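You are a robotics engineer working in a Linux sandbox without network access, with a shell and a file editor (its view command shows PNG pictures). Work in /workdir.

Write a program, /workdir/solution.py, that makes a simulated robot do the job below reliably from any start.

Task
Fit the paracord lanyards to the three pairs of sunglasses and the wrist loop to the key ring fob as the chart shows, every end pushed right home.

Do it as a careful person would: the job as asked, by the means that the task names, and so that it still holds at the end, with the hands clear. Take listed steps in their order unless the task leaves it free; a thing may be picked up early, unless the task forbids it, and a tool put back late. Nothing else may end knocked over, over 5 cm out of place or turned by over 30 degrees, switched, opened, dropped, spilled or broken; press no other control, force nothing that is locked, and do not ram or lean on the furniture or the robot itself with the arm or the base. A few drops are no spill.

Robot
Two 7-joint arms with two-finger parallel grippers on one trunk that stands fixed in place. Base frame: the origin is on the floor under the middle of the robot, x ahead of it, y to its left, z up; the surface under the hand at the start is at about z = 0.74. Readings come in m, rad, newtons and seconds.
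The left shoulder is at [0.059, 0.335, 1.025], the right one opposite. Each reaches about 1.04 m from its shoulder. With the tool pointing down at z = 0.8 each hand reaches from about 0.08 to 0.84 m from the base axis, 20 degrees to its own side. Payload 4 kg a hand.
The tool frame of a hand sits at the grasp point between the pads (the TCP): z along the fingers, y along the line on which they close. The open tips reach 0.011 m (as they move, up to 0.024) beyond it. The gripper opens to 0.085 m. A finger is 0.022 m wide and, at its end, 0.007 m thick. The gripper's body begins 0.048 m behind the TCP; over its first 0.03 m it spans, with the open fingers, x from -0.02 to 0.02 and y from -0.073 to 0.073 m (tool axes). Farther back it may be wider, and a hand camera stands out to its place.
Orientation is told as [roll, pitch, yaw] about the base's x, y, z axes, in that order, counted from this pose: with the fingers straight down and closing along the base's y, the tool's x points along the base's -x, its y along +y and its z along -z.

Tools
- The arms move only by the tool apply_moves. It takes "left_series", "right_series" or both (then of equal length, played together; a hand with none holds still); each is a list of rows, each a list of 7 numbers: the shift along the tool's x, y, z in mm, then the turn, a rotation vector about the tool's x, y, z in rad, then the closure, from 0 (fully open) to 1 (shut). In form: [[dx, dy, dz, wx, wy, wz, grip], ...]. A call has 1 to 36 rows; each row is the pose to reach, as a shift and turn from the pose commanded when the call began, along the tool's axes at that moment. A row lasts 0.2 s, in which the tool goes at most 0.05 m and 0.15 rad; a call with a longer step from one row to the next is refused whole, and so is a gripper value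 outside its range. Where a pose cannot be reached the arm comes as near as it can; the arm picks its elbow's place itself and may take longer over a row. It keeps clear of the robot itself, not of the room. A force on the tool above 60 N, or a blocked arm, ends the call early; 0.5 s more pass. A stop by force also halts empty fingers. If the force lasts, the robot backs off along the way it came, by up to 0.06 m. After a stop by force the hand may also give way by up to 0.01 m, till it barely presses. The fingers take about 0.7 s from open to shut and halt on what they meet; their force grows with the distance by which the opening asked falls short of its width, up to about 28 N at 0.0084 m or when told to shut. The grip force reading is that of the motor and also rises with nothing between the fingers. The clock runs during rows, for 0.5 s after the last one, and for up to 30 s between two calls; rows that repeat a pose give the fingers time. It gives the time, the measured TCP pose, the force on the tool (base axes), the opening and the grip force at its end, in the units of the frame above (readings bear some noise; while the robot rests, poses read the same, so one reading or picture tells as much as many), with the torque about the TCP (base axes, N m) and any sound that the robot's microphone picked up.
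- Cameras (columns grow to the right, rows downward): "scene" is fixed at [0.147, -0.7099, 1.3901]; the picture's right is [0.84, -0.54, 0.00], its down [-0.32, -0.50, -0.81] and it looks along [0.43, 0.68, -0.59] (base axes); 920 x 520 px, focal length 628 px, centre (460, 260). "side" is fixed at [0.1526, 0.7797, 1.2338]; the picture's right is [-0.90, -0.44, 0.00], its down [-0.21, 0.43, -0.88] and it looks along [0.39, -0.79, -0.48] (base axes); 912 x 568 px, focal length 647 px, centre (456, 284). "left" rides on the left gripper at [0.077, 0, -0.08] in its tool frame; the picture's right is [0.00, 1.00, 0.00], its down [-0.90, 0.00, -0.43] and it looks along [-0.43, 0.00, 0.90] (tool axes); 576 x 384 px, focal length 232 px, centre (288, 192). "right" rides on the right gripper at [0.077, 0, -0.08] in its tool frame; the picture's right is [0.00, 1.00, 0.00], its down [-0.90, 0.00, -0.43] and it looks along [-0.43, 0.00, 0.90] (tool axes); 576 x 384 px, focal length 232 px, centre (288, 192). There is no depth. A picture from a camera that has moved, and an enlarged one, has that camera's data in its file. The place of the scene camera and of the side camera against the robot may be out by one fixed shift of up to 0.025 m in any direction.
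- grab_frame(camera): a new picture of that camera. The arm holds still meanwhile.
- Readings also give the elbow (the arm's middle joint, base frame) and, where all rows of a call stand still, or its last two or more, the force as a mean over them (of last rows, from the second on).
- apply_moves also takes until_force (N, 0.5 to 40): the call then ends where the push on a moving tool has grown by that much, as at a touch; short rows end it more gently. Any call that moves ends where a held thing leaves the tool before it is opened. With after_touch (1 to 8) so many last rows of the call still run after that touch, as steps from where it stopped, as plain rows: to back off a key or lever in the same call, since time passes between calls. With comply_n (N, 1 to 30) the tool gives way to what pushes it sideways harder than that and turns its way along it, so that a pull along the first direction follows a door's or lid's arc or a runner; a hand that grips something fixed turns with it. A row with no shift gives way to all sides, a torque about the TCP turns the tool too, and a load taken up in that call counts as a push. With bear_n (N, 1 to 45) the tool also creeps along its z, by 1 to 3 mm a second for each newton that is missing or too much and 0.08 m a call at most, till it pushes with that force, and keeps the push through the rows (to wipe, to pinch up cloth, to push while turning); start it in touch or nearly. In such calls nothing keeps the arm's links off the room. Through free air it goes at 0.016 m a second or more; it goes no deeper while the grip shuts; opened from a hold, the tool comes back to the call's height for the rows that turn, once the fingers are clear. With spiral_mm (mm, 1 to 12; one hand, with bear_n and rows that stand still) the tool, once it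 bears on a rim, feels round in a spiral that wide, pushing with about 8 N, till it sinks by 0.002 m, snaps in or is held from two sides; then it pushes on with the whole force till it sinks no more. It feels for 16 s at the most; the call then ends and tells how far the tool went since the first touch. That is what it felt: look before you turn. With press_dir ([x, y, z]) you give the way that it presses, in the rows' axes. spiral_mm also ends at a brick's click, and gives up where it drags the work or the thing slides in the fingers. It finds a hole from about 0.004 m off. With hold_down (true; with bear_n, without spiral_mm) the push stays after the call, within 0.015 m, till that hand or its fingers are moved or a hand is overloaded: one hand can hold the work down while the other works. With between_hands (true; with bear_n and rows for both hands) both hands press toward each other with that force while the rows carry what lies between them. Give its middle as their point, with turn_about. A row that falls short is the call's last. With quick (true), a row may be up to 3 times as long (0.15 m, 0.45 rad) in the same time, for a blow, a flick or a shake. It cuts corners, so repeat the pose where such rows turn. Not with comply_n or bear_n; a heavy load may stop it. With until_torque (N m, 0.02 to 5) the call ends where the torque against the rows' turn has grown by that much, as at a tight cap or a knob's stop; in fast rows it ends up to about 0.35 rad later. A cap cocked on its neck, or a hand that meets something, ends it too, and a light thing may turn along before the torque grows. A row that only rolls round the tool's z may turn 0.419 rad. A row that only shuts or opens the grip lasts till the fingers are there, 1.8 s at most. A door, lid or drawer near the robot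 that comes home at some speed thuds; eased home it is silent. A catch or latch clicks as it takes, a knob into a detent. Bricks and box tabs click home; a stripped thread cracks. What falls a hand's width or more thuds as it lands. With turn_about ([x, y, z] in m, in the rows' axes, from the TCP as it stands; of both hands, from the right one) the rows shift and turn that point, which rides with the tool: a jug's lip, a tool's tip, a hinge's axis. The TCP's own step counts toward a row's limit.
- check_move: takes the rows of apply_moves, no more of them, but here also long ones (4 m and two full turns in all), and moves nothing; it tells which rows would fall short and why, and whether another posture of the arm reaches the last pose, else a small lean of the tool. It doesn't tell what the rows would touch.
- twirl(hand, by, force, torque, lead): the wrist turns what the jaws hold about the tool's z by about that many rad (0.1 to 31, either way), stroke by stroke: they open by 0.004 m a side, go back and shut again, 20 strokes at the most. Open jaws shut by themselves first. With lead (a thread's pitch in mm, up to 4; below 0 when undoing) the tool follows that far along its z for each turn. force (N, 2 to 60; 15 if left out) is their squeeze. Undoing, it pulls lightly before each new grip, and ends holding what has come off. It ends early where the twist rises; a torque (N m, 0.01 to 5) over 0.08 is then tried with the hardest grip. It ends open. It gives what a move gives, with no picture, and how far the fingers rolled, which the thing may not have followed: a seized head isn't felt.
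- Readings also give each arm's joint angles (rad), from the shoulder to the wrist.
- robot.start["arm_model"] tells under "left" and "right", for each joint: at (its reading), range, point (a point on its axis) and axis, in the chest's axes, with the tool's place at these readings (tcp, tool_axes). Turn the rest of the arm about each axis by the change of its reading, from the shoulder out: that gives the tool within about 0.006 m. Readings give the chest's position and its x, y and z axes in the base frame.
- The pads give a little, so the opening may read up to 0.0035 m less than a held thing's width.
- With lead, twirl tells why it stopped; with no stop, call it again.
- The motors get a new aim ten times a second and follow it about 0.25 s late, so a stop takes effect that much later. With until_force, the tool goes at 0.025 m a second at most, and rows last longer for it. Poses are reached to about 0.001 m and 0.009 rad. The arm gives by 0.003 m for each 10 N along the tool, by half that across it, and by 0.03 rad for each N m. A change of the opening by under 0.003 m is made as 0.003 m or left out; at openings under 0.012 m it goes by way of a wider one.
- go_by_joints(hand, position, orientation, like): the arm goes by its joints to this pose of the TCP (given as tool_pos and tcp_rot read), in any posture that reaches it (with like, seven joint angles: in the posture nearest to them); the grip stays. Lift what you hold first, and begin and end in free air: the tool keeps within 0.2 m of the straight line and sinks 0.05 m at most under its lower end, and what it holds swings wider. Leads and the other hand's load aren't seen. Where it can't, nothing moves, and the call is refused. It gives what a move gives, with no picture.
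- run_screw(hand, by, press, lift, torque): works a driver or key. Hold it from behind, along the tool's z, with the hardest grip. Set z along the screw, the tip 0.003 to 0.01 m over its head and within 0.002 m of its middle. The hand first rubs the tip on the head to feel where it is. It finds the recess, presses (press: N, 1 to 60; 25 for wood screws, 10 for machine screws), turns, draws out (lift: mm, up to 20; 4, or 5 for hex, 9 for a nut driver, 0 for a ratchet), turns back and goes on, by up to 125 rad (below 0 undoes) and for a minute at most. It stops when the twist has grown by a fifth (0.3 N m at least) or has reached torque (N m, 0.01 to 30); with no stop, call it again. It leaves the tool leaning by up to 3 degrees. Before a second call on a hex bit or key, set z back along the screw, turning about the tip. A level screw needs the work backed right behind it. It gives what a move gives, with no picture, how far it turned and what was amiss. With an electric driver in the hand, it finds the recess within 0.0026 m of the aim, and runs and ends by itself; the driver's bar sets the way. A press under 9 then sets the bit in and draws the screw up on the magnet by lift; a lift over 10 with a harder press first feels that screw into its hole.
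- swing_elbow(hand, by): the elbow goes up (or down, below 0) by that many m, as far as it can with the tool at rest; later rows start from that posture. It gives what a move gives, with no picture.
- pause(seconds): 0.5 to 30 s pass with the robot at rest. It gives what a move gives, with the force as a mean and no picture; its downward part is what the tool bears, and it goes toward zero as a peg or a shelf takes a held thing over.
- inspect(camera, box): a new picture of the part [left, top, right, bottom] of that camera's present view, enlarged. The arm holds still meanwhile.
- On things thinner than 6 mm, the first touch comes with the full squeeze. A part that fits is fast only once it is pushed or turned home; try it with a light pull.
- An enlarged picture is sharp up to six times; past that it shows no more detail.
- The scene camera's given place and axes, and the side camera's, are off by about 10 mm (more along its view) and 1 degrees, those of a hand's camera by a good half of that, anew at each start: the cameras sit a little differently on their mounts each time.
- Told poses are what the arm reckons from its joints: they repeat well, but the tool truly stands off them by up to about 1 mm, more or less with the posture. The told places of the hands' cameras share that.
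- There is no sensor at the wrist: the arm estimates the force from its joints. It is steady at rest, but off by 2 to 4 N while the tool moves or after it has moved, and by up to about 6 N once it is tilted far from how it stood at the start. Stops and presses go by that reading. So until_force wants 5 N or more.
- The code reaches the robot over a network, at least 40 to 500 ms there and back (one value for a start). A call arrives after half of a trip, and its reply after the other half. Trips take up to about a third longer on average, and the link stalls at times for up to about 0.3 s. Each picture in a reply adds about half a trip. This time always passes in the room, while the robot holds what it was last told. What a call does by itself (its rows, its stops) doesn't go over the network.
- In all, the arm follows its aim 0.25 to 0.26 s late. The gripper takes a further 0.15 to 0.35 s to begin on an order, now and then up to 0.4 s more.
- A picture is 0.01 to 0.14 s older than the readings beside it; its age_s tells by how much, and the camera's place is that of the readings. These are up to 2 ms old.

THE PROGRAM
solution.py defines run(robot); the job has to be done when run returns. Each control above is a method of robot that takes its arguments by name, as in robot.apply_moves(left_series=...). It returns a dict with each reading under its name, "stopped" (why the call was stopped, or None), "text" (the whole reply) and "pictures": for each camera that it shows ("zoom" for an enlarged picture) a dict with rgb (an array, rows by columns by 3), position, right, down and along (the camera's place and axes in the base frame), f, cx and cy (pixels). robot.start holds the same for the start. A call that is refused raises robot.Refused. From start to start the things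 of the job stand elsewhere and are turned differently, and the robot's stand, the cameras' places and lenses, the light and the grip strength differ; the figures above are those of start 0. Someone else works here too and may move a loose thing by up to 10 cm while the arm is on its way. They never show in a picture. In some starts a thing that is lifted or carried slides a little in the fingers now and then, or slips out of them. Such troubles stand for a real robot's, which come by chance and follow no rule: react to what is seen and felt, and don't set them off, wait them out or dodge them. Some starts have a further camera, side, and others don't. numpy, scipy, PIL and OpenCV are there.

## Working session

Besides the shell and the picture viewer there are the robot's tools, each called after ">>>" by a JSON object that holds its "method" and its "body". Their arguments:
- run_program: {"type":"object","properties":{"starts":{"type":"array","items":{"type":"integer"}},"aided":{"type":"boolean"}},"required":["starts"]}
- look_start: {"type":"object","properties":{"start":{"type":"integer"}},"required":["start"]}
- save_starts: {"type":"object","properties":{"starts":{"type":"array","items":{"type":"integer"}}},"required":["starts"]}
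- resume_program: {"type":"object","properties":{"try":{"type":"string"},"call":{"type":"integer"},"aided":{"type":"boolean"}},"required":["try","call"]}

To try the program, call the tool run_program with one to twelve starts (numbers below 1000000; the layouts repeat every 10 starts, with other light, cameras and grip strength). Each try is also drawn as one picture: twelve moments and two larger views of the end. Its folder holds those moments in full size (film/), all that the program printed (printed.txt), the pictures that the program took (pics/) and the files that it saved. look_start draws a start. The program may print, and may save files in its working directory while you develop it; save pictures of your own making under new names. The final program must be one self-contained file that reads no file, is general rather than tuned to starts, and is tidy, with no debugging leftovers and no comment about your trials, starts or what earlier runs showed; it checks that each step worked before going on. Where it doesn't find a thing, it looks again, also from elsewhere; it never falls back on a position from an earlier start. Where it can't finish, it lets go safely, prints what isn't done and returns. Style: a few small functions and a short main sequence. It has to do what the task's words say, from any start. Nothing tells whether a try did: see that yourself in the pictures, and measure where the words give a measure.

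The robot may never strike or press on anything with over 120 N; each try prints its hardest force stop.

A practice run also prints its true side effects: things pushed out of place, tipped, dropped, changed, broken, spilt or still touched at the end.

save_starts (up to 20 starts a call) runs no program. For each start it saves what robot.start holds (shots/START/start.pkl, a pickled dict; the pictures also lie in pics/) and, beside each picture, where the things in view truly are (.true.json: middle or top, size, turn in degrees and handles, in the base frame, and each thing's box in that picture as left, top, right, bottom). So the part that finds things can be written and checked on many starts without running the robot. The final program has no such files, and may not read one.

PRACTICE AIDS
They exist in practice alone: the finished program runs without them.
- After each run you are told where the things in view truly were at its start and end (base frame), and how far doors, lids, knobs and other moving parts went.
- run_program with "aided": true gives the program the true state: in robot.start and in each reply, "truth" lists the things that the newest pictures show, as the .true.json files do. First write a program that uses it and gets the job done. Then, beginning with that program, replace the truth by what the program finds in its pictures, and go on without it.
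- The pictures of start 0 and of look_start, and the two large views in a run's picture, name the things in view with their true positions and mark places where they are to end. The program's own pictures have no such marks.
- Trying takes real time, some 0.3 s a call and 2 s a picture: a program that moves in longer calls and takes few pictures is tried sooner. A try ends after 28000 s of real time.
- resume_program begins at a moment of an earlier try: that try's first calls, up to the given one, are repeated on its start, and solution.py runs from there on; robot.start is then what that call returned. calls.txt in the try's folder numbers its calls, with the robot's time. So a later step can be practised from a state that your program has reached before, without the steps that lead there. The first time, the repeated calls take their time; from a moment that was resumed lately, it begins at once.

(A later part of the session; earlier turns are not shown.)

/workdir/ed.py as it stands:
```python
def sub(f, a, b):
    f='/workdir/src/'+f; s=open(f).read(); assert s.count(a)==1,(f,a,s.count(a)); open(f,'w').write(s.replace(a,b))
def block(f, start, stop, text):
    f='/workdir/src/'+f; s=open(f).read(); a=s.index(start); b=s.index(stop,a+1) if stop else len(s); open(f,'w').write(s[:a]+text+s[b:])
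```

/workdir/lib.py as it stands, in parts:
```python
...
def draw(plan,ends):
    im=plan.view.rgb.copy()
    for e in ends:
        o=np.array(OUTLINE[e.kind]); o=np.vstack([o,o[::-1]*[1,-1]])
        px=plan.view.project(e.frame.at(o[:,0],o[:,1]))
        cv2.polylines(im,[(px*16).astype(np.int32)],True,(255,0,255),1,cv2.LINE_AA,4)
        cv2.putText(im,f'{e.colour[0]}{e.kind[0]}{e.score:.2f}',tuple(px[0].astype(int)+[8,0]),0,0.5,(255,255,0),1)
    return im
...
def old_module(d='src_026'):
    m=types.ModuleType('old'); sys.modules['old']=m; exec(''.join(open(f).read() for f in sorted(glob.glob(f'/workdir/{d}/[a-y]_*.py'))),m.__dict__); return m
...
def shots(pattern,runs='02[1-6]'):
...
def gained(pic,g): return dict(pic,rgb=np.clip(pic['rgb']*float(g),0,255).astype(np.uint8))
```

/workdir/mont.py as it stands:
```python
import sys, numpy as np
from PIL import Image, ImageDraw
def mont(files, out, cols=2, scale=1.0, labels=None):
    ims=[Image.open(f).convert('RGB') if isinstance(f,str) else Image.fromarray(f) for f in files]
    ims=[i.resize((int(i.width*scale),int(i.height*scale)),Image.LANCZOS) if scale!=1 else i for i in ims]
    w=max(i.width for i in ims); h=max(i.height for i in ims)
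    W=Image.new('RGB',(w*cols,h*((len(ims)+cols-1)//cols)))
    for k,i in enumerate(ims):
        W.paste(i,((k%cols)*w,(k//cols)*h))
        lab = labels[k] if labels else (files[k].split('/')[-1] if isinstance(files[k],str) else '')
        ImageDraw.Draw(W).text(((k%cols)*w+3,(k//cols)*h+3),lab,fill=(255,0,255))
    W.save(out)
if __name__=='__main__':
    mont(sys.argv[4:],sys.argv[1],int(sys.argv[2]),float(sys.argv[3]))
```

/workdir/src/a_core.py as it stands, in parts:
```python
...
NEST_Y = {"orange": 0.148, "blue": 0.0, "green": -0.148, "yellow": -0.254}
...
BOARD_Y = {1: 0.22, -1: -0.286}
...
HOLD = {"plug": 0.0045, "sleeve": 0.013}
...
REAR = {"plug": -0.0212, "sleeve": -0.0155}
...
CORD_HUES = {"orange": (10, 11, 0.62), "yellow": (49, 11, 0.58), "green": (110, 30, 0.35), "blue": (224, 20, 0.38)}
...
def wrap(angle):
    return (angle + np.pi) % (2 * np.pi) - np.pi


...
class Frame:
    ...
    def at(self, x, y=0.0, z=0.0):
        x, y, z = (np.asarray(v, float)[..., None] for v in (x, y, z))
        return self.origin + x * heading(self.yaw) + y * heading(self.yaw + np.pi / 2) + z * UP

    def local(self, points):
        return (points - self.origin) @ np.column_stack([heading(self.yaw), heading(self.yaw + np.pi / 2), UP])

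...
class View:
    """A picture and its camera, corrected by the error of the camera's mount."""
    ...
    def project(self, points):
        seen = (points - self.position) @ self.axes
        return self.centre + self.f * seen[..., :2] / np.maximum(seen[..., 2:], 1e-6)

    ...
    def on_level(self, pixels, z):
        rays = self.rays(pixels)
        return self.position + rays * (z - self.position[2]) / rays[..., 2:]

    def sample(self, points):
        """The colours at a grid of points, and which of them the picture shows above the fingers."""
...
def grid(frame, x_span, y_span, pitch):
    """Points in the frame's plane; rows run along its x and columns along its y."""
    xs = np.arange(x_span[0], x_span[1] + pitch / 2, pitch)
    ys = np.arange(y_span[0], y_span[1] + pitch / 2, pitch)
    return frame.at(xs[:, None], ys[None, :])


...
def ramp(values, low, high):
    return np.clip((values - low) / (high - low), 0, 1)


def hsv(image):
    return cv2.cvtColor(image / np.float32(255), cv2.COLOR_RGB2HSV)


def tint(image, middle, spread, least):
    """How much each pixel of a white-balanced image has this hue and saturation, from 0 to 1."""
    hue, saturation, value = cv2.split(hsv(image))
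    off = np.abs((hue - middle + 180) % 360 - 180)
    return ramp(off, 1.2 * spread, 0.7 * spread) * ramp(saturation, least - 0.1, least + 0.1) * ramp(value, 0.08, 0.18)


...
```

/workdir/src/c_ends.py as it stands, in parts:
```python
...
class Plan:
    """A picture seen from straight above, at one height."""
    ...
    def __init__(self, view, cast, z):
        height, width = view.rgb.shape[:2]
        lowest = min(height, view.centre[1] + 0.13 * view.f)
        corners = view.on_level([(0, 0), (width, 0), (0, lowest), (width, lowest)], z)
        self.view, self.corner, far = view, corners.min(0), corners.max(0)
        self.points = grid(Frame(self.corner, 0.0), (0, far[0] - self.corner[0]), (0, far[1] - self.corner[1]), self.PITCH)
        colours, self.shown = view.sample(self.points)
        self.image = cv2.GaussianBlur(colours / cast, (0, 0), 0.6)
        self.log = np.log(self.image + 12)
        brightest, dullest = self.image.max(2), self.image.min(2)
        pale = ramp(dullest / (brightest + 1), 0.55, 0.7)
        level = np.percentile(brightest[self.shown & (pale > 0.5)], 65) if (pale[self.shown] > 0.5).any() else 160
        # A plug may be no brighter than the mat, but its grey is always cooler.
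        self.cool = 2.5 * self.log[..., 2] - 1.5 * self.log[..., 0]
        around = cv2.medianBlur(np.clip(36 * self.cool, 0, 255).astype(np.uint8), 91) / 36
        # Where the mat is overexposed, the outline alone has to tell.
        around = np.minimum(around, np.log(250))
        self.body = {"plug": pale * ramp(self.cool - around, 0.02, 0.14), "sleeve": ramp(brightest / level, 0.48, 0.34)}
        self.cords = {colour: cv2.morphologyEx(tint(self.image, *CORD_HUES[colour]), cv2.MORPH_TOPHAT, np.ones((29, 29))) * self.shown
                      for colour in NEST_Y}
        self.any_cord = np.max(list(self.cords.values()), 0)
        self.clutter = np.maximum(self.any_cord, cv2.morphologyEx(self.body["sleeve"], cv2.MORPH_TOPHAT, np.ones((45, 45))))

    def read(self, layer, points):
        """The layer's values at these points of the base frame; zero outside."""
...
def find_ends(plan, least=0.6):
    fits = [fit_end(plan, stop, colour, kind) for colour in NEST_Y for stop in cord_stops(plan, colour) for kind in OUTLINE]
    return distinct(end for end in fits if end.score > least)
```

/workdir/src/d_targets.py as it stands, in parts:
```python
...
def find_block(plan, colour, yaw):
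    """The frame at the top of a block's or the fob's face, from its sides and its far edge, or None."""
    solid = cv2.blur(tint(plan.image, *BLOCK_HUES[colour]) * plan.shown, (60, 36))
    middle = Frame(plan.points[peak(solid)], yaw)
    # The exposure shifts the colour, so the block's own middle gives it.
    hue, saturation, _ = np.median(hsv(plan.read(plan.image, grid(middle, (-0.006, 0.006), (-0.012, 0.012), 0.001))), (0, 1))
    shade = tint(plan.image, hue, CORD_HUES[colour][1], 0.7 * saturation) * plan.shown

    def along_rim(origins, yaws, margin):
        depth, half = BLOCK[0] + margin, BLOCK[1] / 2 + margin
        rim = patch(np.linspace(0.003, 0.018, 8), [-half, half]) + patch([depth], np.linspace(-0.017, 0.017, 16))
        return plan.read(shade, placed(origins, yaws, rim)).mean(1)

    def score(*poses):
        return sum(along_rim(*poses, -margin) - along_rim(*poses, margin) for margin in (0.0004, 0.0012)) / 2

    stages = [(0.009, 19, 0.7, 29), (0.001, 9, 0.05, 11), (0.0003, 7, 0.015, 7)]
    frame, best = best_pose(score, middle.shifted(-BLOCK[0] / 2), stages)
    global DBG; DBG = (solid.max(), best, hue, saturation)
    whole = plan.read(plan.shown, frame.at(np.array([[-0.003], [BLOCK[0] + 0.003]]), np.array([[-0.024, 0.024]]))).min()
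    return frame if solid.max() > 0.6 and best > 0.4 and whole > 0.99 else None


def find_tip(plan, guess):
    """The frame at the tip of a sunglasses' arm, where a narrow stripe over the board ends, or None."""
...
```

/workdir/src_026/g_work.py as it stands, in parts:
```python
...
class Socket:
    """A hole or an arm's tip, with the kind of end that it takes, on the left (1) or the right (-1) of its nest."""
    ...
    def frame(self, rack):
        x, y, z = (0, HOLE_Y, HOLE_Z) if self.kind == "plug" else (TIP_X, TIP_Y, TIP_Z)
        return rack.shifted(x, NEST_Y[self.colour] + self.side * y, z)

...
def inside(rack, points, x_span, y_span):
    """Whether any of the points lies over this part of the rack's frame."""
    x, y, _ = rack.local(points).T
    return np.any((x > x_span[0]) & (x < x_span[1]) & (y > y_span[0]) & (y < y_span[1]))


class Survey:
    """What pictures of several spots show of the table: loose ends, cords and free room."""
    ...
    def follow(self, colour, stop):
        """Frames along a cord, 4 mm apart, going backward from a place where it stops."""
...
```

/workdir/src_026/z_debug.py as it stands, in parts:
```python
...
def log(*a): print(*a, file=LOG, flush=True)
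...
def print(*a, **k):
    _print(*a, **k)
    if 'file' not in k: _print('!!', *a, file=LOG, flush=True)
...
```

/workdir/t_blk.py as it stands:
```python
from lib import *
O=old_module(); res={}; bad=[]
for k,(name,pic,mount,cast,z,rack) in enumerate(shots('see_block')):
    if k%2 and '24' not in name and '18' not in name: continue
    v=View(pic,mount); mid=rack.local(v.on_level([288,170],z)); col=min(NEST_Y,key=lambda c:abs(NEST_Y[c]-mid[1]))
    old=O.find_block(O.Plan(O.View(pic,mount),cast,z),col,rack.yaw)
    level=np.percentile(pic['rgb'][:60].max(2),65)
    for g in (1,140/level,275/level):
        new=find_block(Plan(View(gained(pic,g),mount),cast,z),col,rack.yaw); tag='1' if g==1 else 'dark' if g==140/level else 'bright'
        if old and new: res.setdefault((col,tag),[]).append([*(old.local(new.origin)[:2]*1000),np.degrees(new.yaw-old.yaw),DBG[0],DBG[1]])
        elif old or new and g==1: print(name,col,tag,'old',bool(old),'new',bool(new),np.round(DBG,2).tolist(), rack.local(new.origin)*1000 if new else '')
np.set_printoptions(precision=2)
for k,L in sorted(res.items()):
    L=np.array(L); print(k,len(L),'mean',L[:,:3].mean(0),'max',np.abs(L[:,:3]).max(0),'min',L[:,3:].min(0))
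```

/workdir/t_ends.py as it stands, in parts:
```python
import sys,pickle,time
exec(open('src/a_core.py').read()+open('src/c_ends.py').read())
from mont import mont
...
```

```bash
cd /workdir; sed -i 's/^from lib import \*/exec(open("lib.py").read())/' t_blk.py; time python3 t_blk.py
```

```text
025_start1:30 orange bright old True new False [1.0, 0.4000000059604645, 20.719999313354492, 0.6700000166893005] 
025_start1:273 orange bright old True new False [1.0, 0.33000001311302185, 21.8700008392334, 0.6800000071525574] 
025_start4:386 yellow bright old True new False [0.5699999928474426, 0.75, 63.540000915527344, 0.47999998927116394] 
025_start8:723 yellow bright old True new False [0.5099999904632568, 0.3199999928474426, 40.47999954223633, 0.4399999976158142] 
026_start24:156 orange 1 old False new True [0.8799999952316284, 0.44999998807907104, 22.760000228881836, 0.6100000143051147] [  1.  148.2  28. ]
026_start24:205 orange 1 old False new True [0.9399999976158142, 0.5199999809265137, 21.219999313354492, 0.6299999952316284] [  0.8 148.   28. ]
026_start24:282 orange 1 old False new True [0.9300000071525574, 0.5099999904632568, 21.3799991607666, 0.6299999952316284] [  0.6 147.8  28. ]
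026_start35:508 yellow bright old True new False [0.49000000953674316, 0.699999988079071, 68.9000015258789, 0.47999998927116394] 
026_start6:214 orange bright old True new False [0.8799999952316284, 0.4000000059604645, 22.639999389648438, 0.6100000143051147] 
('blue', '1') 30 mean [-0.26  0.22  0.12] max [0.5  1.14 0.86] min [1.   0.71]
('blue', 'bright') 30 mean [-0.25  0.2   0.11] max [0.5  1.14 0.86] min [1.   0.71]
('blue', 'dark') 30 mean [-0.26  0.22  0.12] max [0.5  1.14 0.86] min [1.   0.71]
('green', '1') 27 mean [-0.01 -0.01  0.  ] max [0.2  0.75 0.57] min [1.   0.74]
('green', 'bright') 27 mean [-0.01  0.02  0.  ] max [0.2  0.35 0.57] min [1.   0.74]
('green', 'dark') 27 mean [ 0.   -0.01  0.04] max [0.2  0.75 0.57] min [1.   0.75]
('orange', '1') 29 mean [ 0.41  0.07 -0.02] max [0.85 0.8  0.86] min [0.89 0.58]
('orange', 'bright') 26 mean [0.83 0.   0.08] max [1.25 1.7  2.86] min [0.69 0.42]
('orange', 'dark') 29 mean [ 0.41  0.06 -0.03] max [0.85 0.8  0.86] min [0.9  0.58]
('yellow', '1') 29 mean [-0.14 -0.02  0.03] max [0.6  0.55 0.57] min [0.92 0.74]
('yellow', 'bright') 26 mean [-0.94 -0.14  0.08] max [1.94 1.5  1.15] min [0.62 0.63]
('yellow', 'dark') 29 mean [-0.13 -0.02  0.01] max [0.6  0.55 0.57] min [0.92 0.75]
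real	0m36.757s
user	0m33.450s
sys	0m5.026s
```

```bash
cd /workdir; cat > t_blk2.py <<'E'
exec(open("lib.py").read())
O=old_module(); ims=[];lab=[]
want={'025_start1:30':1,'026_start24:156':1,'026_start6:214':1,'025_start0:30':1,'025_start4:386':1,'026_start18:476':1,'025_start5:28':1,'025_start8:723':1}
for name,pic,mount,cast,z,rack in shots('see_block','02[56]'):
    if name not in want: continue
    v=View(pic,mount); mid=rack.local(v.on_level([288,170],z)); col=min(NEST_Y,key=lambda c:abs(NEST_Y[c]-mid[1]))
    old=O.find_block(O.Plan(O.View(pic,mount),cast,z),col,rack.yaw); new=find_block(Plan(v,cast,z),col,rack.yaw)
    fr=new or old
    if not fr: print('none',name); continue
    p=0.00015; G=grid(fr,(-0.008,0.03),(-0.028,0.028),p); im=v.sample(G)[0].astype(np.uint8).copy()
    for f,c in ((old,(0,255,255)),(new,(255,0,255))):
        if f:
            q=fr.local(f.at([0,0.022,0.022,0],[-.021,-.021,.021,.021]))
            px=np.c_[(q[:,1]+0.028)/p,(q[:,0]+0.008)/p]
            cv2.polylines(im,[(px*16).astype(np.int32)],True,c,1,cv2.LINE_AA,4)
    ims.append(im); lab.append(name)
mont(ims,'v/m.png',4,1,lab)
E
python3 t_blk2.py
```

```text
(no output)
```

View /workdir/v/m.png

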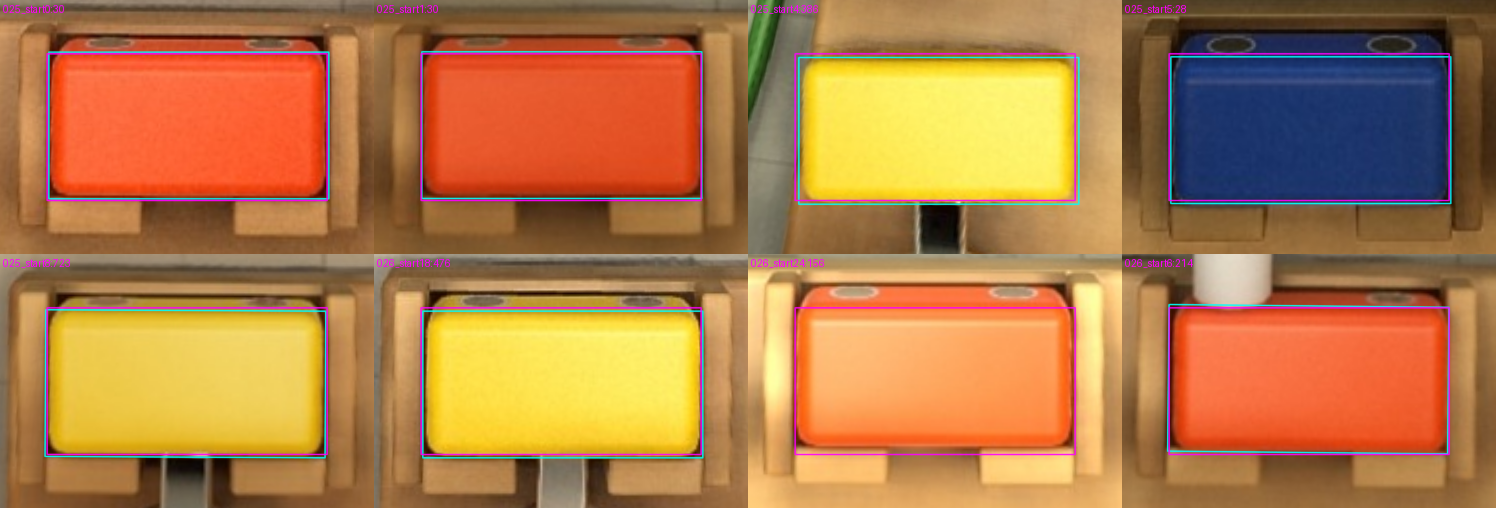

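```bash
cd /workdir; cat > e1.py <<'E'
from ed import *
block('d_targets.py','    # The exposure shifts','    def along_rim','''    # The exposure shifts the colour, so it is taken from the most vivid part of the block itself.
    own = hsv(plan.read(plan.image, grid(middle, (-0.011, 0.011), (-0.021, 0.021), 0.001))).reshape(-1, 3)
    hue, saturation, _ = np.median(own[own[:, 1] >= np.percentile(own[:, 1], 70)], 0)
    shade = tint(plan.image, hue, 0.9 * CORD_HUES[colour][1], 0.65 * saturation) * plan.shown

''')
sub('d_targets.py','BLOCK[1] / 2 + margin','BLOCK[1] / 2 - 0.0003 + margin')
sub('d_targets.py','solid.max() > 0.6 and best > 0.4','solid.max() > 0.45 and best > 0.4')
E
python3 e1.py; python3 t_blk.py
```

```text
025_start8:723 yellow bright old True new False [0.5099999904632568, 0.33000001311302185, 40.970001220703125, 0.49000000953674316] 
026_start24:156 orange 1 old False new True [0.8799999952316284, 0.5099999904632568, 21.059999465942383, 0.6800000071525574] [  0.8 147.3  28. ]
026_start24:205 orange 1 old False new True [0.9399999976158142, 0.6000000238418579, 19.709999084472656, 0.7099999785423279] [  0.7 148.5  28. ]
026_start24:282 orange 1 old False new True [0.9300000071525574, 0.6200000047683716, 19.489999771118164, 0.7300000190734863] [  0.5 148.   28. ]
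026_start24:355 yellow 1 old False new True [1.0, 0.8999999761581421, 49.81999969482422, 0.8500000238418579] [  43.8 -262.5   28. ]
('blue', '1') 30 mean [-0.24  0.07  0.07] max [0.45 0.51 0.86] min [1.   0.82]
('blue', 'bright') 30 mean [-0.24  0.07  0.08] max [0.45 0.51 0.86] min [1.   0.82]
('blue', 'dark') 30 mean [-0.24  0.07  0.05] max [0.45 0.51 0.86] min [1.   0.82]
('green', '1') 27 mean [-0.01 -0.16 -0.03] max [0.25 0.6  0.57] min [1.   0.82]
('green', 'bright') 27 mean [-0.01 -0.16 -0.04] max [0.3  0.6  0.57] min [1.   0.82]
('green', 'dark') 27 mean [-0.01 -0.16 -0.03] max [0.25 0.65 0.57] min [1.   0.82]
('orange', '1') 29 mean [ 0.35  0.03 -0.08] max [0.66 1.2  1.15] min [0.89 0.65]
('orange', 'bright') 29 mean [0.69 0.11 0.04] max [1.   1.45 1.15] min [0.69 0.48]
('orange', 'dark') 29 mean [ 0.35  0.06 -0.07] max [0.66 1.2  1.15] min [0.9  0.65]
('yellow', '1') 29 mean [-0.11  0.02 -0.03] max [0.31 0.46 0.86] min [0.92 0.73]
('yellow', 'bright') 28 mean [-0.8   0.04  0.06] max [1.45 0.65 1.15] min [0.49 0.68]
('yellow', 'dark') 29 mean [-0.11  0.02 -0.01] max [0.27 0.46 0.86] min [0.92 0.74]
```

```bash
cd /workdir; cat > t_e4.py <<'E'
exec(open("lib.py").read())
O=old_module(); res={}; bad=[]; lab=[]
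for k,(name,pic,mount,cast,z,rack) in enumerate(shots('take_end')):
    if k%2 and 'start24' not in name: continue
    v=View(pic,mount); mid=v.on_level([288,190],z)
    near=lambda ends:min(ends,key=lambda e:np.linalg.norm(e.frame.at(HOLD[e.kind])-mid),default=None)
    ok=lambda e:e if e and np.linalg.norm(e.frame.at(HOLD[e.kind])-mid)<0.025 else None
    old=ok(near(O.find_ends(O.Plan(O.View(pic,mount),cast,z))))
    level=np.percentile(pic['rgb'][:300].max(2),65)
    for tag,g in (('1',1),('dark',120/level),('bright',280/level),('vbright',310/level)):
        if 'start24' in name and g!=1 and level>245: continue
        plan=Plan(View(gained(pic,g),mount),cast,z); ends=find_ends(plan)
        new=ok(near([e for e in ends if not old or (e.colour,e.kind)==(old.colour,old.kind)]))
        if old and new: res.setdefault((old.kind,tag),[]).append([*(old.frame.local(new.frame.origin)[:2]*1000),np.degrees(wrap(new.frame.yaw-old.frame.yaw)),new.score])
        else:
            print(name,tag,'old',old and (old.colour,old.kind),'new',new and round(new.score,2)); 
            if not new: bad.append(draw(plan,find_ends(plan,0.2))); lab.append(name+tag)
np.set_printoptions(precision=2)
for k,L in sorted(res.items()):
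    L=np.array(L); print(k,len(L),'mean',L[:,:3].mean(0),'sd',L[:,:3].std(0),'max',np.abs(L[:,:3]).max(0),'min',L[:,3:].min(0))
if bad: mont(bad[:12],'v/m.png',4,0.66,lab)
E
time python3 t_e4.py | tail -60
```

```text
021_start3:153 bright old ('orange', 'sleeve') new None
021_start3:153 vbright old ('orange', 'sleeve') new None
021_start3:413 bright old ('yellow', 'plug') new None
021_start3:413 vbright old ('yellow', 'plug') new None
021_start5:153 vbright old ('orange', 'plug') new None
021_start5:208 bright old ('orange', 'plug') new None
021_start5:208 vbright old ('orange', 'plug') new None
021_start6:198 vbright old ('orange', 'sleeve') new None
021_start6:253 vbright old ('orange', 'sleeve') new None
021_start6:479 bright old ('yellow', 'plug') new None
021_start6:479 vbright old ('yellow', 'plug') new None
021_start7:189 vbright old ('orange', 'sleeve') new None
026_start18:496 bright old ('yellow', 'plug') new None
026_start18:496 vbright old ('yellow', 'plug') new None
026_start24:276 1 old None new None
026_start24:296 1 old None new None
026_start24:304 1 old None new None
026_start24:543 bright old ('yellow', 'plug') new None
026_start24:543 vbright old ('yellow', 'plug') new None
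026_start24:573 bright old ('yellow', 'plug') new None
026_start24:573 vbright old ('yellow', 'plug') new None
026_start35:190 vbright old ('orange', 'sleeve') new None
026_start35:248 vbright old ('orange', 'sleeve') new None
026_start35:510 bright old ('yellow', 'plug') new None
026_start35:510 vbright old ('yellow', 'plug') new None
026_start6:190 vbright old ('orange', 'sleeve') new None
026_start6:473 bright old ('yellow', 'plug') new None
026_start6:473 vbright old ('yellow', 'plug') new None
('plug', '1') 27 mean [0. 0. 0.] sd [0. 0. 0.] max [0. 0. 0.] min [0.99]
('plug', 'bright') 15 mean [ 0.01  0.02 -0.09] sd [0.09 0.26 0.48] max [0.25 0.63 1.43] min [0.99]
('plug', 'dark') 23 mean [ 0.01  0.02 -0.08] sd [0.05 0.07 0.23] max [0.27 0.27 0.86] min [0.99]
('plug', 'vbright') 14 mean [ 0.21 -0.02  0.01] sd [0.31 0.36 0.83] max [1.   0.74 1.72] min [0.9]
('sleeve', '1') 34 mean [0. 0. 0.] sd [0. 0. 0.] max [0. 0. 0.] min [0.85]
('sleeve', 'bright') 29 mean [-0.02 -0.01  0.12] sd [0.15 0.13 0.37] max [0.72 0.29 0.96] min [0.86]
('sleeve', 'dark') 30 mean [ 0.   -0.01  0.06] sd [0.08 0.09 0.17] max [0.26 0.27 0.57] min [0.85]
('sleeve', 'vbright') 23 mean [ 0.02 -0.05  0.14] sd [0.2  0.2  0.45] max [0.72 0.75 1.62] min [0.86]
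real	0m11.601s
user	0m11.400s
sys	0m0.424s
```

View /workdir/v/m.png

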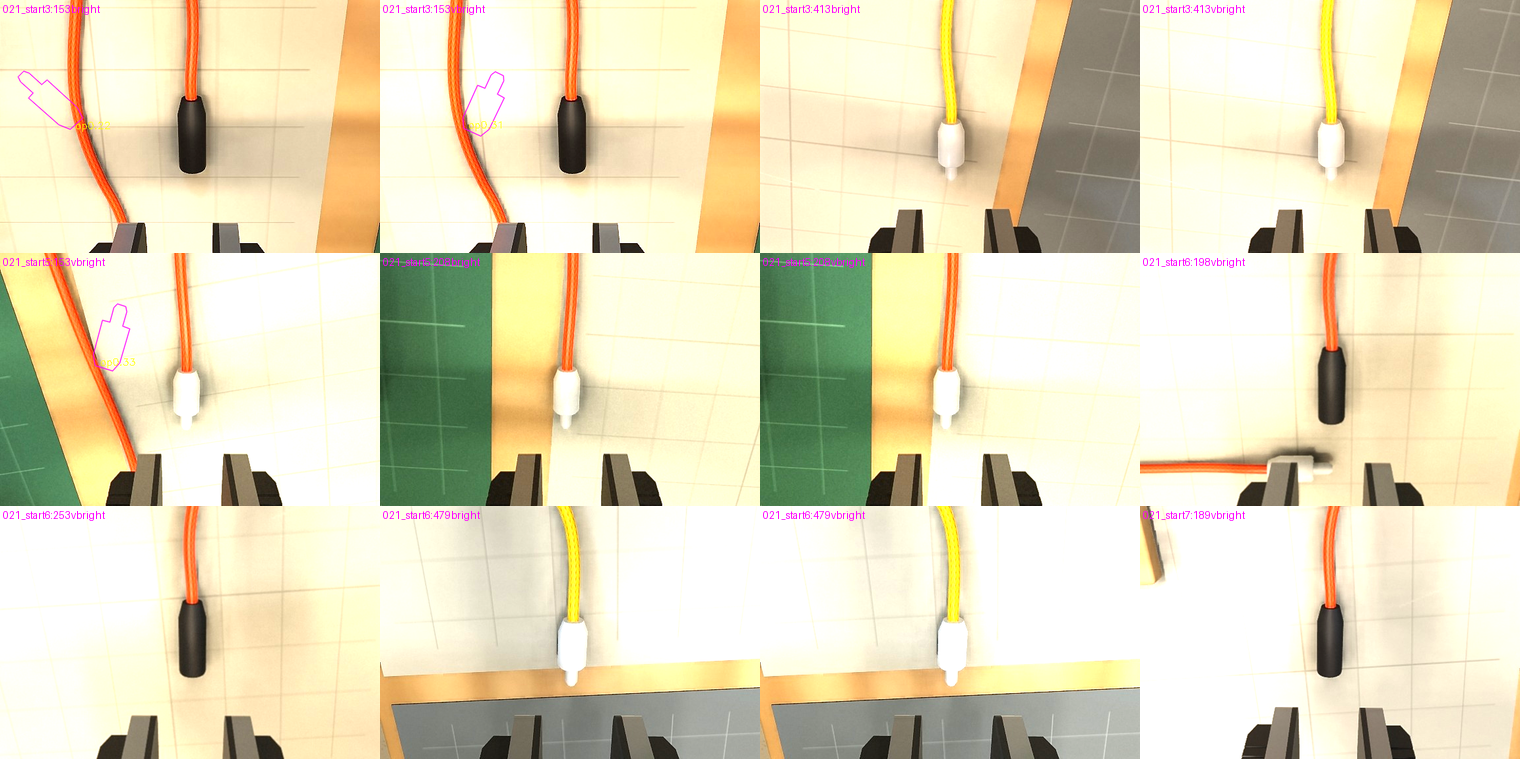

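```bash
cd /workdir; cat > e1.py <<'E'
from ed import *
sub('c_ends.py','''        self.cords = {colour: cv2.morphologyEx(tint(self.image, *CORD_HUES[colour]), cv2.MORPH_TOPHAT, np.ones((29, 29))) * self.shown
                      for colour in NEST_Y}
''','''        # An overexposed orange or yellow is redder than it shows.
        vivid = self.image * (1 + ramp(colours, 240, 253) * np.float32([0.25, 0, 0]))
        self.cords = {colour: cv2.morphologyEx(tint(vivid, *hue), cv2.MORPH_TOPHAT, np.ones((29, 29))) * self.shown
                      for colour, hue in CORD_HUES.items()}
''')
E
python3 e1.py; python3 t_e4.py | tail -60
```

```text
026_start24:276 1 old None new 1.0
026_start24:296 1 old None new 0.99
026_start24:304 1 old None new 1.0
('plug', '1') 27 mean [ 0.01 -0.02  0.01] sd [0.05 0.1  0.26] max [0.2  0.34 0.86] min [0.99]
('plug', 'bright') 23 mean [-0.01  0.1  -0.26] sd [0.09 0.27 0.64] max [0.25 0.63 2.29] min [0.99]
('plug', 'dark') 23 mean [ 0.01  0.02 -0.08] sd [0.05 0.07 0.23] max [0.27 0.27 0.86] min [0.99]
('plug', 'vbright') 23 mean [0.12 0.02 0.05] sd [0.35 0.37 0.84] max [1.   0.9  1.72] min [0.9]
('sleeve', '1') 34 mean [ 0.   -0.01  0.01] sd [0.01 0.03 0.07] max [0.05 0.18 0.39] min [0.85]
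('sleeve', 'bright') 30 mean [-0.02 -0.02  0.09] sd [0.15 0.11 0.31] max [0.72 0.27 0.96] min [0.86]
('sleeve', 'dark') 30 mean [ 0.   -0.01  0.06] sd [0.08 0.09 0.17] max [0.26 0.27 0.57] min [0.85]
('sleeve', 'vbright') 30 mean [-0.   -0.02  0.07] sd [0.15 0.12 0.3 ] max [0.72 0.3  0.86] min [0.86]
```

```bash
cd /workdir; cat > t_e5.py <<'E'
exec(open("lib.py").read())
O=old_module(); res={}; bad=[]; lab=[]; import collections; C=collections.Counter()
for k,(name,pic,mount,cast,z,rack) in enumerate(shots('add')):
    if k%5: continue
    loose=lambda ends:[e for e in ends if not inside(rack,e.frame.at([0.015,0.03]),(0.001,0.05),(BOARD_Y[-1],BOARD_Y[1]))]
    old=loose(O.find_ends(O.Plan(O.View(pic,mount),cast,z)))
    level=np.percentile(pic['rgb'][:300].max(2),75)
    for tag,g in (('1',1),('dark',125/level),('bright',280/level)):
        plan=Plan(View(gained(pic,g),mount),cast,z); new=loose(find_ends(plan))
        same=lambda a,b:(a.colour,a.kind)==(b.colour,b.kind) and np.linalg.norm(a.frame.origin-b.frame.origin)<0.003
        lost=[a for a in old if not any(same(a,b) for b in new)]; extra=[b for b in new if not any(same(a,b) for a in old)]
        C[tag,'n']+=len(old); C[tag,'lost']+=len(lost); C[tag,'extra']+=len(extra)
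        if lost or extra: print(name,tag,'lost',[f'{e.colour[0]}{e.kind[0]}{e.score:.2f}' for e in lost],'extra',[f'{e.colour[0]}{e.kind[0]}{e.score:.2f}' for e in extra]); bad.append(draw(plan,new)); lab.append(name+tag)
print(C)
if bad: mont(bad[:12],'v/m.png',4,0.66,lab)
for k,(name,pic,mount,cast,z,rack) in enumerate(shots('see_socket')):
    if k%2: continue
    v=View(pic,mount); mid=rack.local(v.on_level([288,190],z))
    nominal=min((Socket(c,'sleeve',s).frame(rack) for c in ('orange','blue','green') for s in (1,-1)),key=lambda f:abs(rack.local(f.origin)[1]-mid[1]))
    old=find_tip(Plan(v,cast,z),nominal); level=np.percentile(pic['rgb'][:100].max(2),75)
    for tag,g in (('dark',125/level),('bright',280/level)):
        new=find_tip(Plan(View(gained(pic,g),mount),cast,z),nominal)
        d=(old.local(new.origin)[:2]*1000) if old and new else None
        if d is None or np.abs(d).max()>0.8: print('tip',name,tag,round(mid[1]*1000),bool(old),bool(new),d)
E
time python3 t_e5.py | tail -70
```

```text
021_start3:23 bright lost [] extra ['op0.68']
021_start3:384 bright lost [] extra ['gp0.67']
021_start7:240 1 lost ['op0.78'] extra ['op0.63']
021_start7:240 bright lost ['op0.78'] extra []
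025_start0:37 dark lost [] extra ['bp0.78']
025_start0:37 bright lost [] extra ['bp0.71']
025_start0:455 bright lost [] extra ['yp1.00']
025_start1:476 dark lost ['gp0.68'] extra ['gp0.76', 'yp0.61']
025_start4:34 1 lost [] extra ['op0.87']
025_start4:34 dark lost [] extra ['op0.81']
025_start4:34 bright lost [] extra ['op0.78']
025_start4:205 1 lost [] extra ['op0.76']
025_start4:205 bright lost [] extra ['op0.70']
025_start4:299 bright lost [] extra ['os0.81']
025_start4:470 1 lost [] extra ['yp1.00']
025_start4:470 bright lost [] extra ['yp1.00']
025_start4:535 dark lost ['gp0.62'] extra []
025_start5:103 dark lost [] extra ['bs0.97']
025_start5:399 bright lost [] extra ['gp0.72']
025_start8:37 bright lost ['op0.61'] extra []
025_start8:500 dark lost ['os0.84'] extra []
025_start8:500 bright lost [] extra ['op0.79']
026_start18:273 1 lost [] extra ['op0.78']
026_start18:273 dark lost [] extra ['os0.89', 'op0.60']
026_start18:273 bright lost [] extra ['os0.96', 'op0.71']
026_start24:171 1 lost [] extra ['os0.96', 'os0.93', 'op0.74']
026_start24:171 dark lost [] extra ['os0.89']
026_start24:171 bright lost [] extra ['os0.96', 'os0.93', 'op0.70']
026_start24:532 bright lost [] extra ['gp0.69']
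026_start35:244 dark lost ['op0.76'] extra []
026_start35:379 bright lost [] extra ['gp0.66']
026_start35:473 1 lost [] extra ['yp0.88']
026_start35:473 bright lost [] extra ['yp0.93']
Counter({('1', 'n'): 142, ('dark', 'n'): 142, ('bright', 'n'): 142, ('bright', 'extra'): 18, ('1', 'extra'): 9, ('dark', 'extra'): 8, ('dark', 'lost'): 4, ('bright', 'lost'): 2, ('1', 'lost'): 1})
real	1m33.710s
user	1m34.675s
sys	0m0.820s
```

View /workdir/v/m.png

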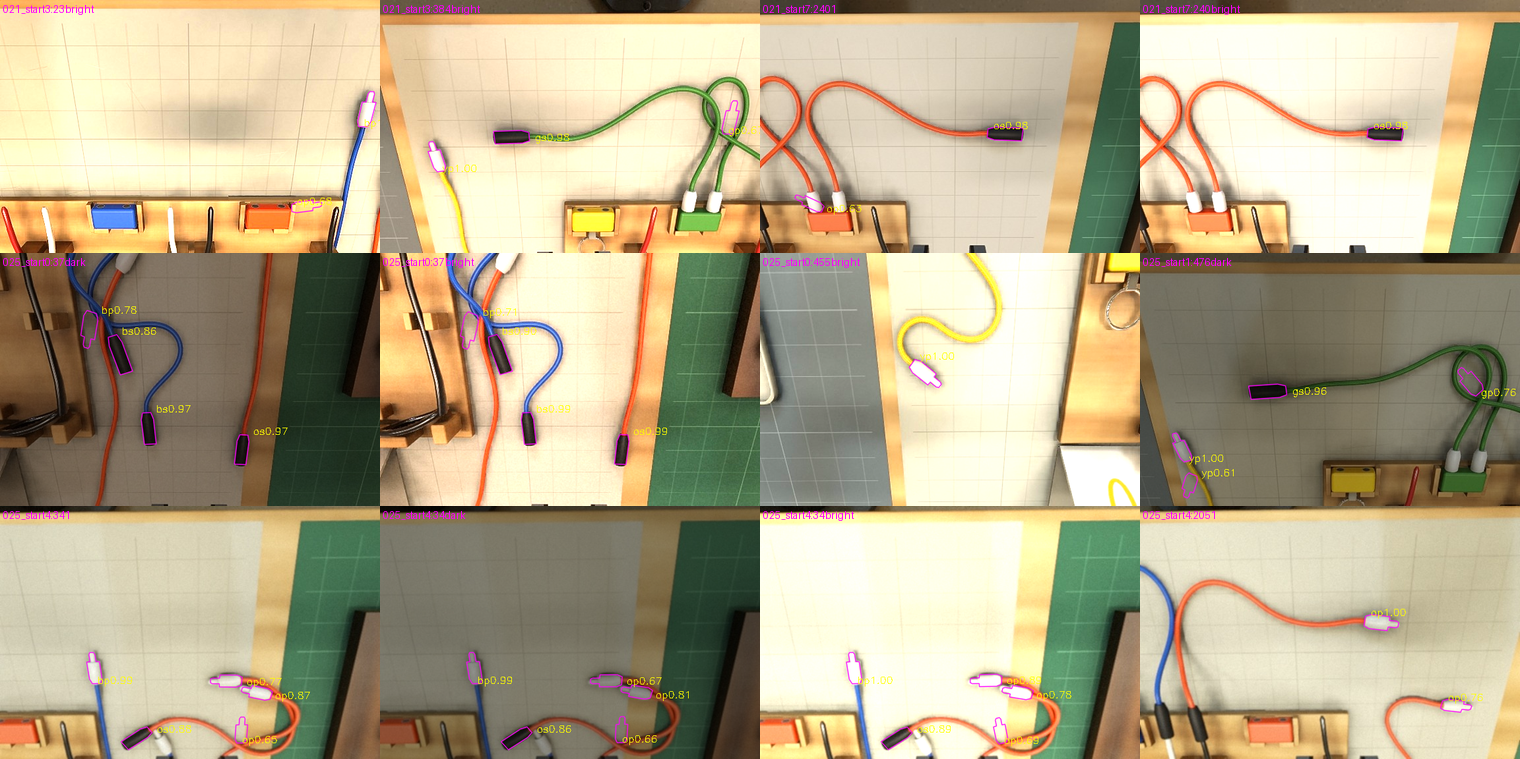

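```bash
cd /workdir; cat > t_fol.py <<'E'
exec(open("lib.py").read())
import re
ims=[];lab=[];stats=[]
S={name:(pic,mount,cast,z,rack) for name,pic,mount,cast,z,rack in shots('add')}
for run in sorted(glob.glob('runs/02[1-6]_*')):
    if not os.path.exists(run+'/meta.pkl'): continue
    L=open(run+'/log.txt').read().split('\n')
    for i,l in enumerate(L):
        m=re.search(r'> fit_second_end \((\w+) (\w+) (\w+), (\w+) (\w+) (\w+), F\[ *(\S+) +(\S+)',l)
        if not m: continue
        sv=next((x for x in L[i:i+6] if x.startswith('survey')),None)
        if not sv: continue
        n=int(re.search(r'\[(\d+)',sv).group(1)); name=f'{run[5:]}:{n}'
        if name not in S: continue
        pic,mount,cast,z,rack=S[name]; plan=Plan(View(pic,mount),cast,z)
        first=Socket(m[5],m[6],1 if m[4]=='left' else -1); colour,kind=m[2],m[3]
        s=Survey.__new__(Survey); s.plans=[plan]; s.ends=[e for e in find_ends(plan) if not inside(rack,e.frame.at([0.015,0.03]),(0.001,0.05),(BOARD_Y[-1],BOARD_Y[1]))]
        anchor=first.frame(rack).at(REAR[first.kind]-0.015); anchor=plan.view.on_level(plan.view.project(anchor),z)
        im=draw(plan,s.ends); out=[]
        for e in s.ends:
            if (e.colour,e.kind)!=(colour,kind): continue
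            P=np.array([f.origin for f in s.follow(colour,e.frame)]); d=np.linalg.norm(P-anchor,axis=1)
            out.append((round(d.min()*1000),int(d.argmin()*4),round(e.score,2)))
            cv2.polylines(im,[plan.view.project(P).astype(np.int32)],False,(0,255,255),1)
        cv2.circle(im,tuple(plan.view.project(anchor).astype(int)),5,(255,0,255),2)
        stats.append(out)
        if not out or min(out)[0]>12 or len(out)>1: print(name,colour,kind,out)
        if not out or min(out)[0]>12: ims.append(im); lab.append(name)
print(len(stats), np.percentile([min(o)[1] for o in stats if o and min(o)[0]<=12],[0,5,50,95,100]))
mont(ims[:16],'v/m.png',4,0.66,lab)
E
time python3 t_fol.py | tail -70
```

```text
021_start3:174 orange plug [(8, 256, np.float32(1.0)), (193, 0, np.float32(1.0)), (20, 4, np.float32(0.62))]
021_start7:130 blue sleeve [(49, 224, np.float32(0.98))]
025_start0:303 orange sleeve [(49, 220, np.float32(0.98))]
025_start1:320 orange sleeve [(50, 220, np.float32(0.96))]
025_start1:476 green sleeve [(28, 268, np.float32(0.97))]
025_start4:205 orange plug [(10, 248, np.float32(1.0)), (190, 60, np.float32(0.76))]
025_start4:272 orange sleeve [(100, 92, np.float32(0.94))]
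025_start4:299 orange sleeve []
025_start4:309 orange sleeve []
025_start4:336 orange sleeve []
025_start5:140 blue sleeve [(47, 224, np.float32(0.98))]
025_start5:471 green sleeve [(27, 268, np.float32(0.98))]
025_start8:140 blue sleeve [(47, 224, np.float32(0.98))]
025_start8:369 orange plug [(13, 260, np.float32(1.0)), (267, 0, np.float32(0.99))]
025_start8:755 yellow plug [(6, 240, np.float32(1.0)), (42, 0, np.float32(0.82))]
025_start9:140 blue sleeve [(47, 224, np.float32(0.99))]
025_start9:272 orange sleeve [(54, 220, np.float32(0.98))]
026_start18:134 blue sleeve [(48, 224, np.float32(0.96))]
026_start18:273 orange sleeve []
026_start24:128 blue sleeve [(48, 220, np.float32(0.97))]
026_start24:203 orange plug [(9, 252, np.float32(1.0)), (192, 60, np.float32(0.95))]
026_start24:215 orange plug [(9, 252, np.float32(1.0)), (198, 44, np.float32(0.81))]
026_start35:506 yellow plug [(1, 232, np.float32(1.0)), (42, 0, np.float32(0.8))]
112 [232.  232.  252.  257.2 260. ]
real	0m23.703s
user	0m23.800s
sys	0m0.494s
```

View /workdir/v/m.png

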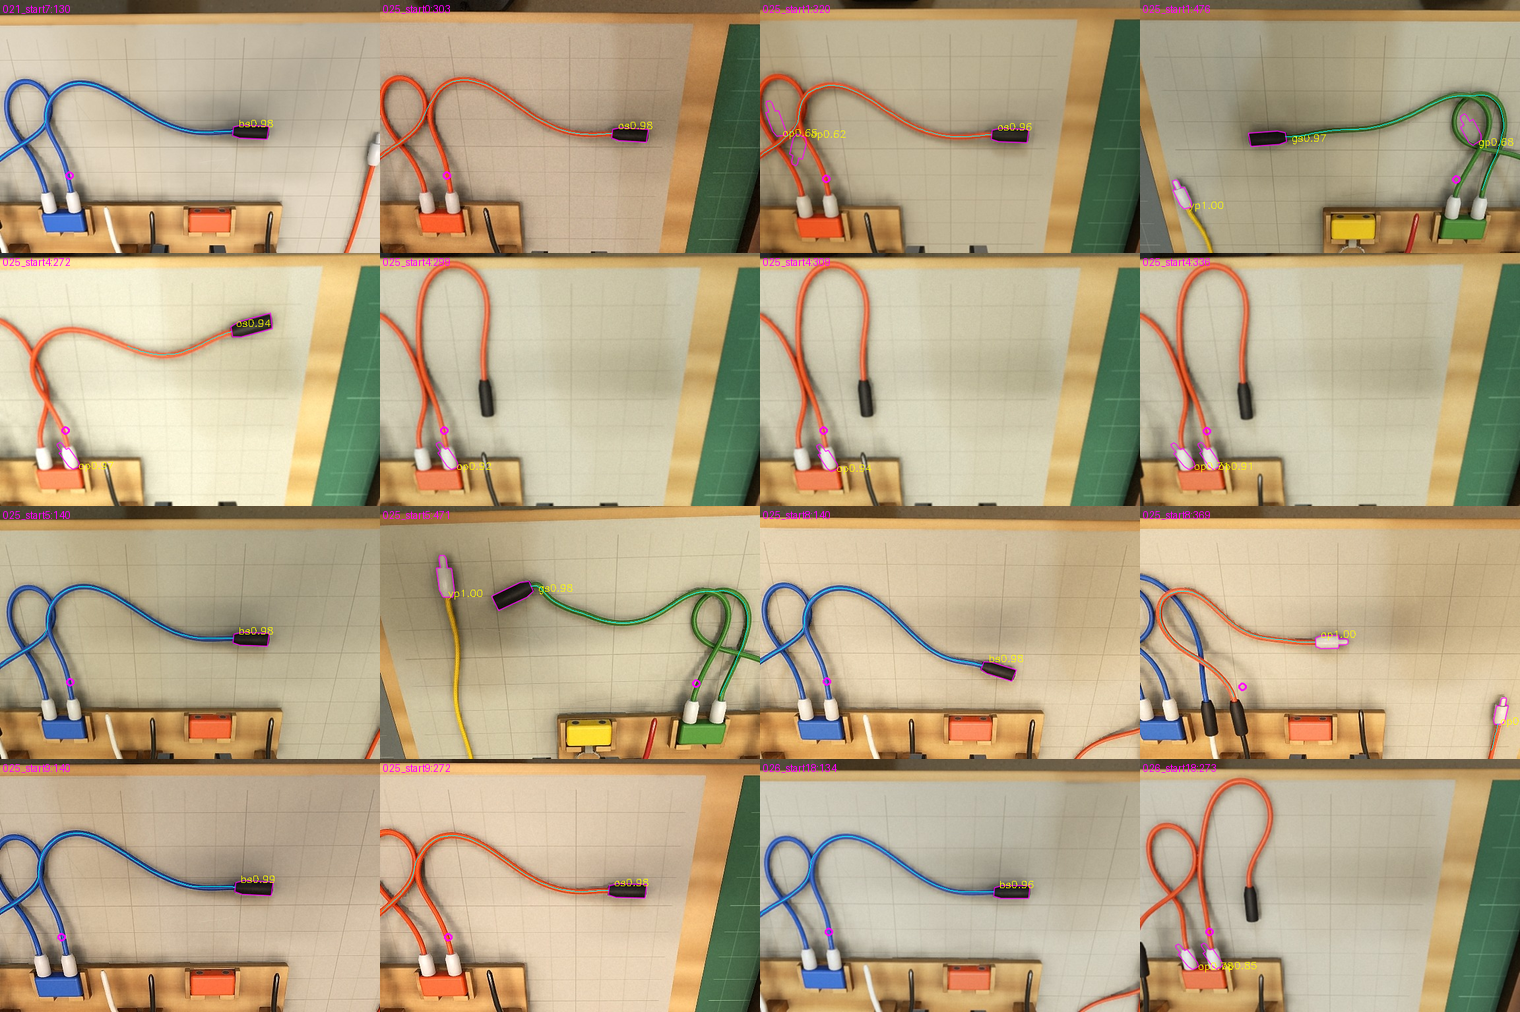

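```bash
cd /workdir; cat > t_ccol.py <<'E'
exec(open("lib.py").read())
import collections
keep=dict(CORD_HUES)
CORD_HUES.update(orange=(10,12,0.42),yellow=(50,12,0.42))
R=collections.defaultdict(list); W=[]
for k,(name,pic,mount,cast,z,rack) in enumerate(shots('add')):
    if k%3: continue
    plan=Plan(View(pic,mount),cast,z); colours=plan.view.sample(plan.points)[0]
    H=hsv(plan.image*(1+ramp(colours,240,253)*np.float32([0.25,0,0])))
    for e in find_ends(plan,0.9):
        v=plan.read(H,e.frame.at(-np.array([0.003,0.005,0.007,0.009])[:,None],np.array([-0.001,0,0.001])[None])).reshape(-1,3)
        R[e.colour].append((*np.median(v,0),name))
    w=plan.read(H,grid(rack,(0.002,0.06),(-0.28,0.21),0.001)).reshape(-1,3); sh=plan.read(plan.shown,grid(rack,(0.002,0.06),(-0.28,0.21),0.001)).ravel()>0.99
    w=w[sh&(w[:,0]>18)&(w[:,0]<44)&(w[:,1]>0.3)]
    if len(w)>500: W.append(np.r_[np.percentile(w[:,0],[10,50,90]),100*np.percentile(w[:,1],[50,90])])
np.set_printoptions(precision=2)
for c,L in R.items():
    A=np.array([l[:3] for l in L]); print(c,len(L)); print(np.percentile(A,[0,2,10,50,90,98,100],axis=0).T)
print(np.percentile(W,[0,5,50,95,100],axis=0))
E
time python3 t_ccol.py | tail -70
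```

```text
blue 36
[[222.33 222.74 223.58 224.45 225.44 226.74 227.66]
 [  0.48   0.57   0.66   0.7    0.75   0.78   0.8 ]
 [  0.33   0.42   0.54   0.68   0.84   0.94   0.99]]
orange 89
[[10.26 10.95 11.48 13.33 15.15 16.31 16.68]
 [ 0.57  0.58  0.64  0.73  0.81  0.82  0.83]
 [ 0.65  0.66  0.7   0.81  0.99  1.08  1.16]]
green 70
[[ 97.9   99.27 104.53 109.55 114.3  116.44 118.63]
 [  0.07   0.39   0.44   0.49   0.55   0.58   0.59]
 [  0.26   0.3    0.36   0.46   0.59   0.65   0.65]]
yellow 49
[[39.72 41.01 43.35 47.75 49.84 50.49 50.58]
 [ 0.59  0.6   0.65  0.73  0.81  0.82  0.83]
 [ 0.59  0.61  0.71  0.79  1.02  1.12  1.13]]
[[18.7  26.14 31.75 40.41 47.42]
 [22.06 29.31 33.53 41.56 49.87]
 [29.   32.29 35.82 45.74 57.33]
 [30.52 34.55 41.32 51.15 72.96]
 [31.64 35.57 42.77 54.61 83.7 ]]
real	0m43.715s
user	0m41.658s
sys	0m0.919s
```

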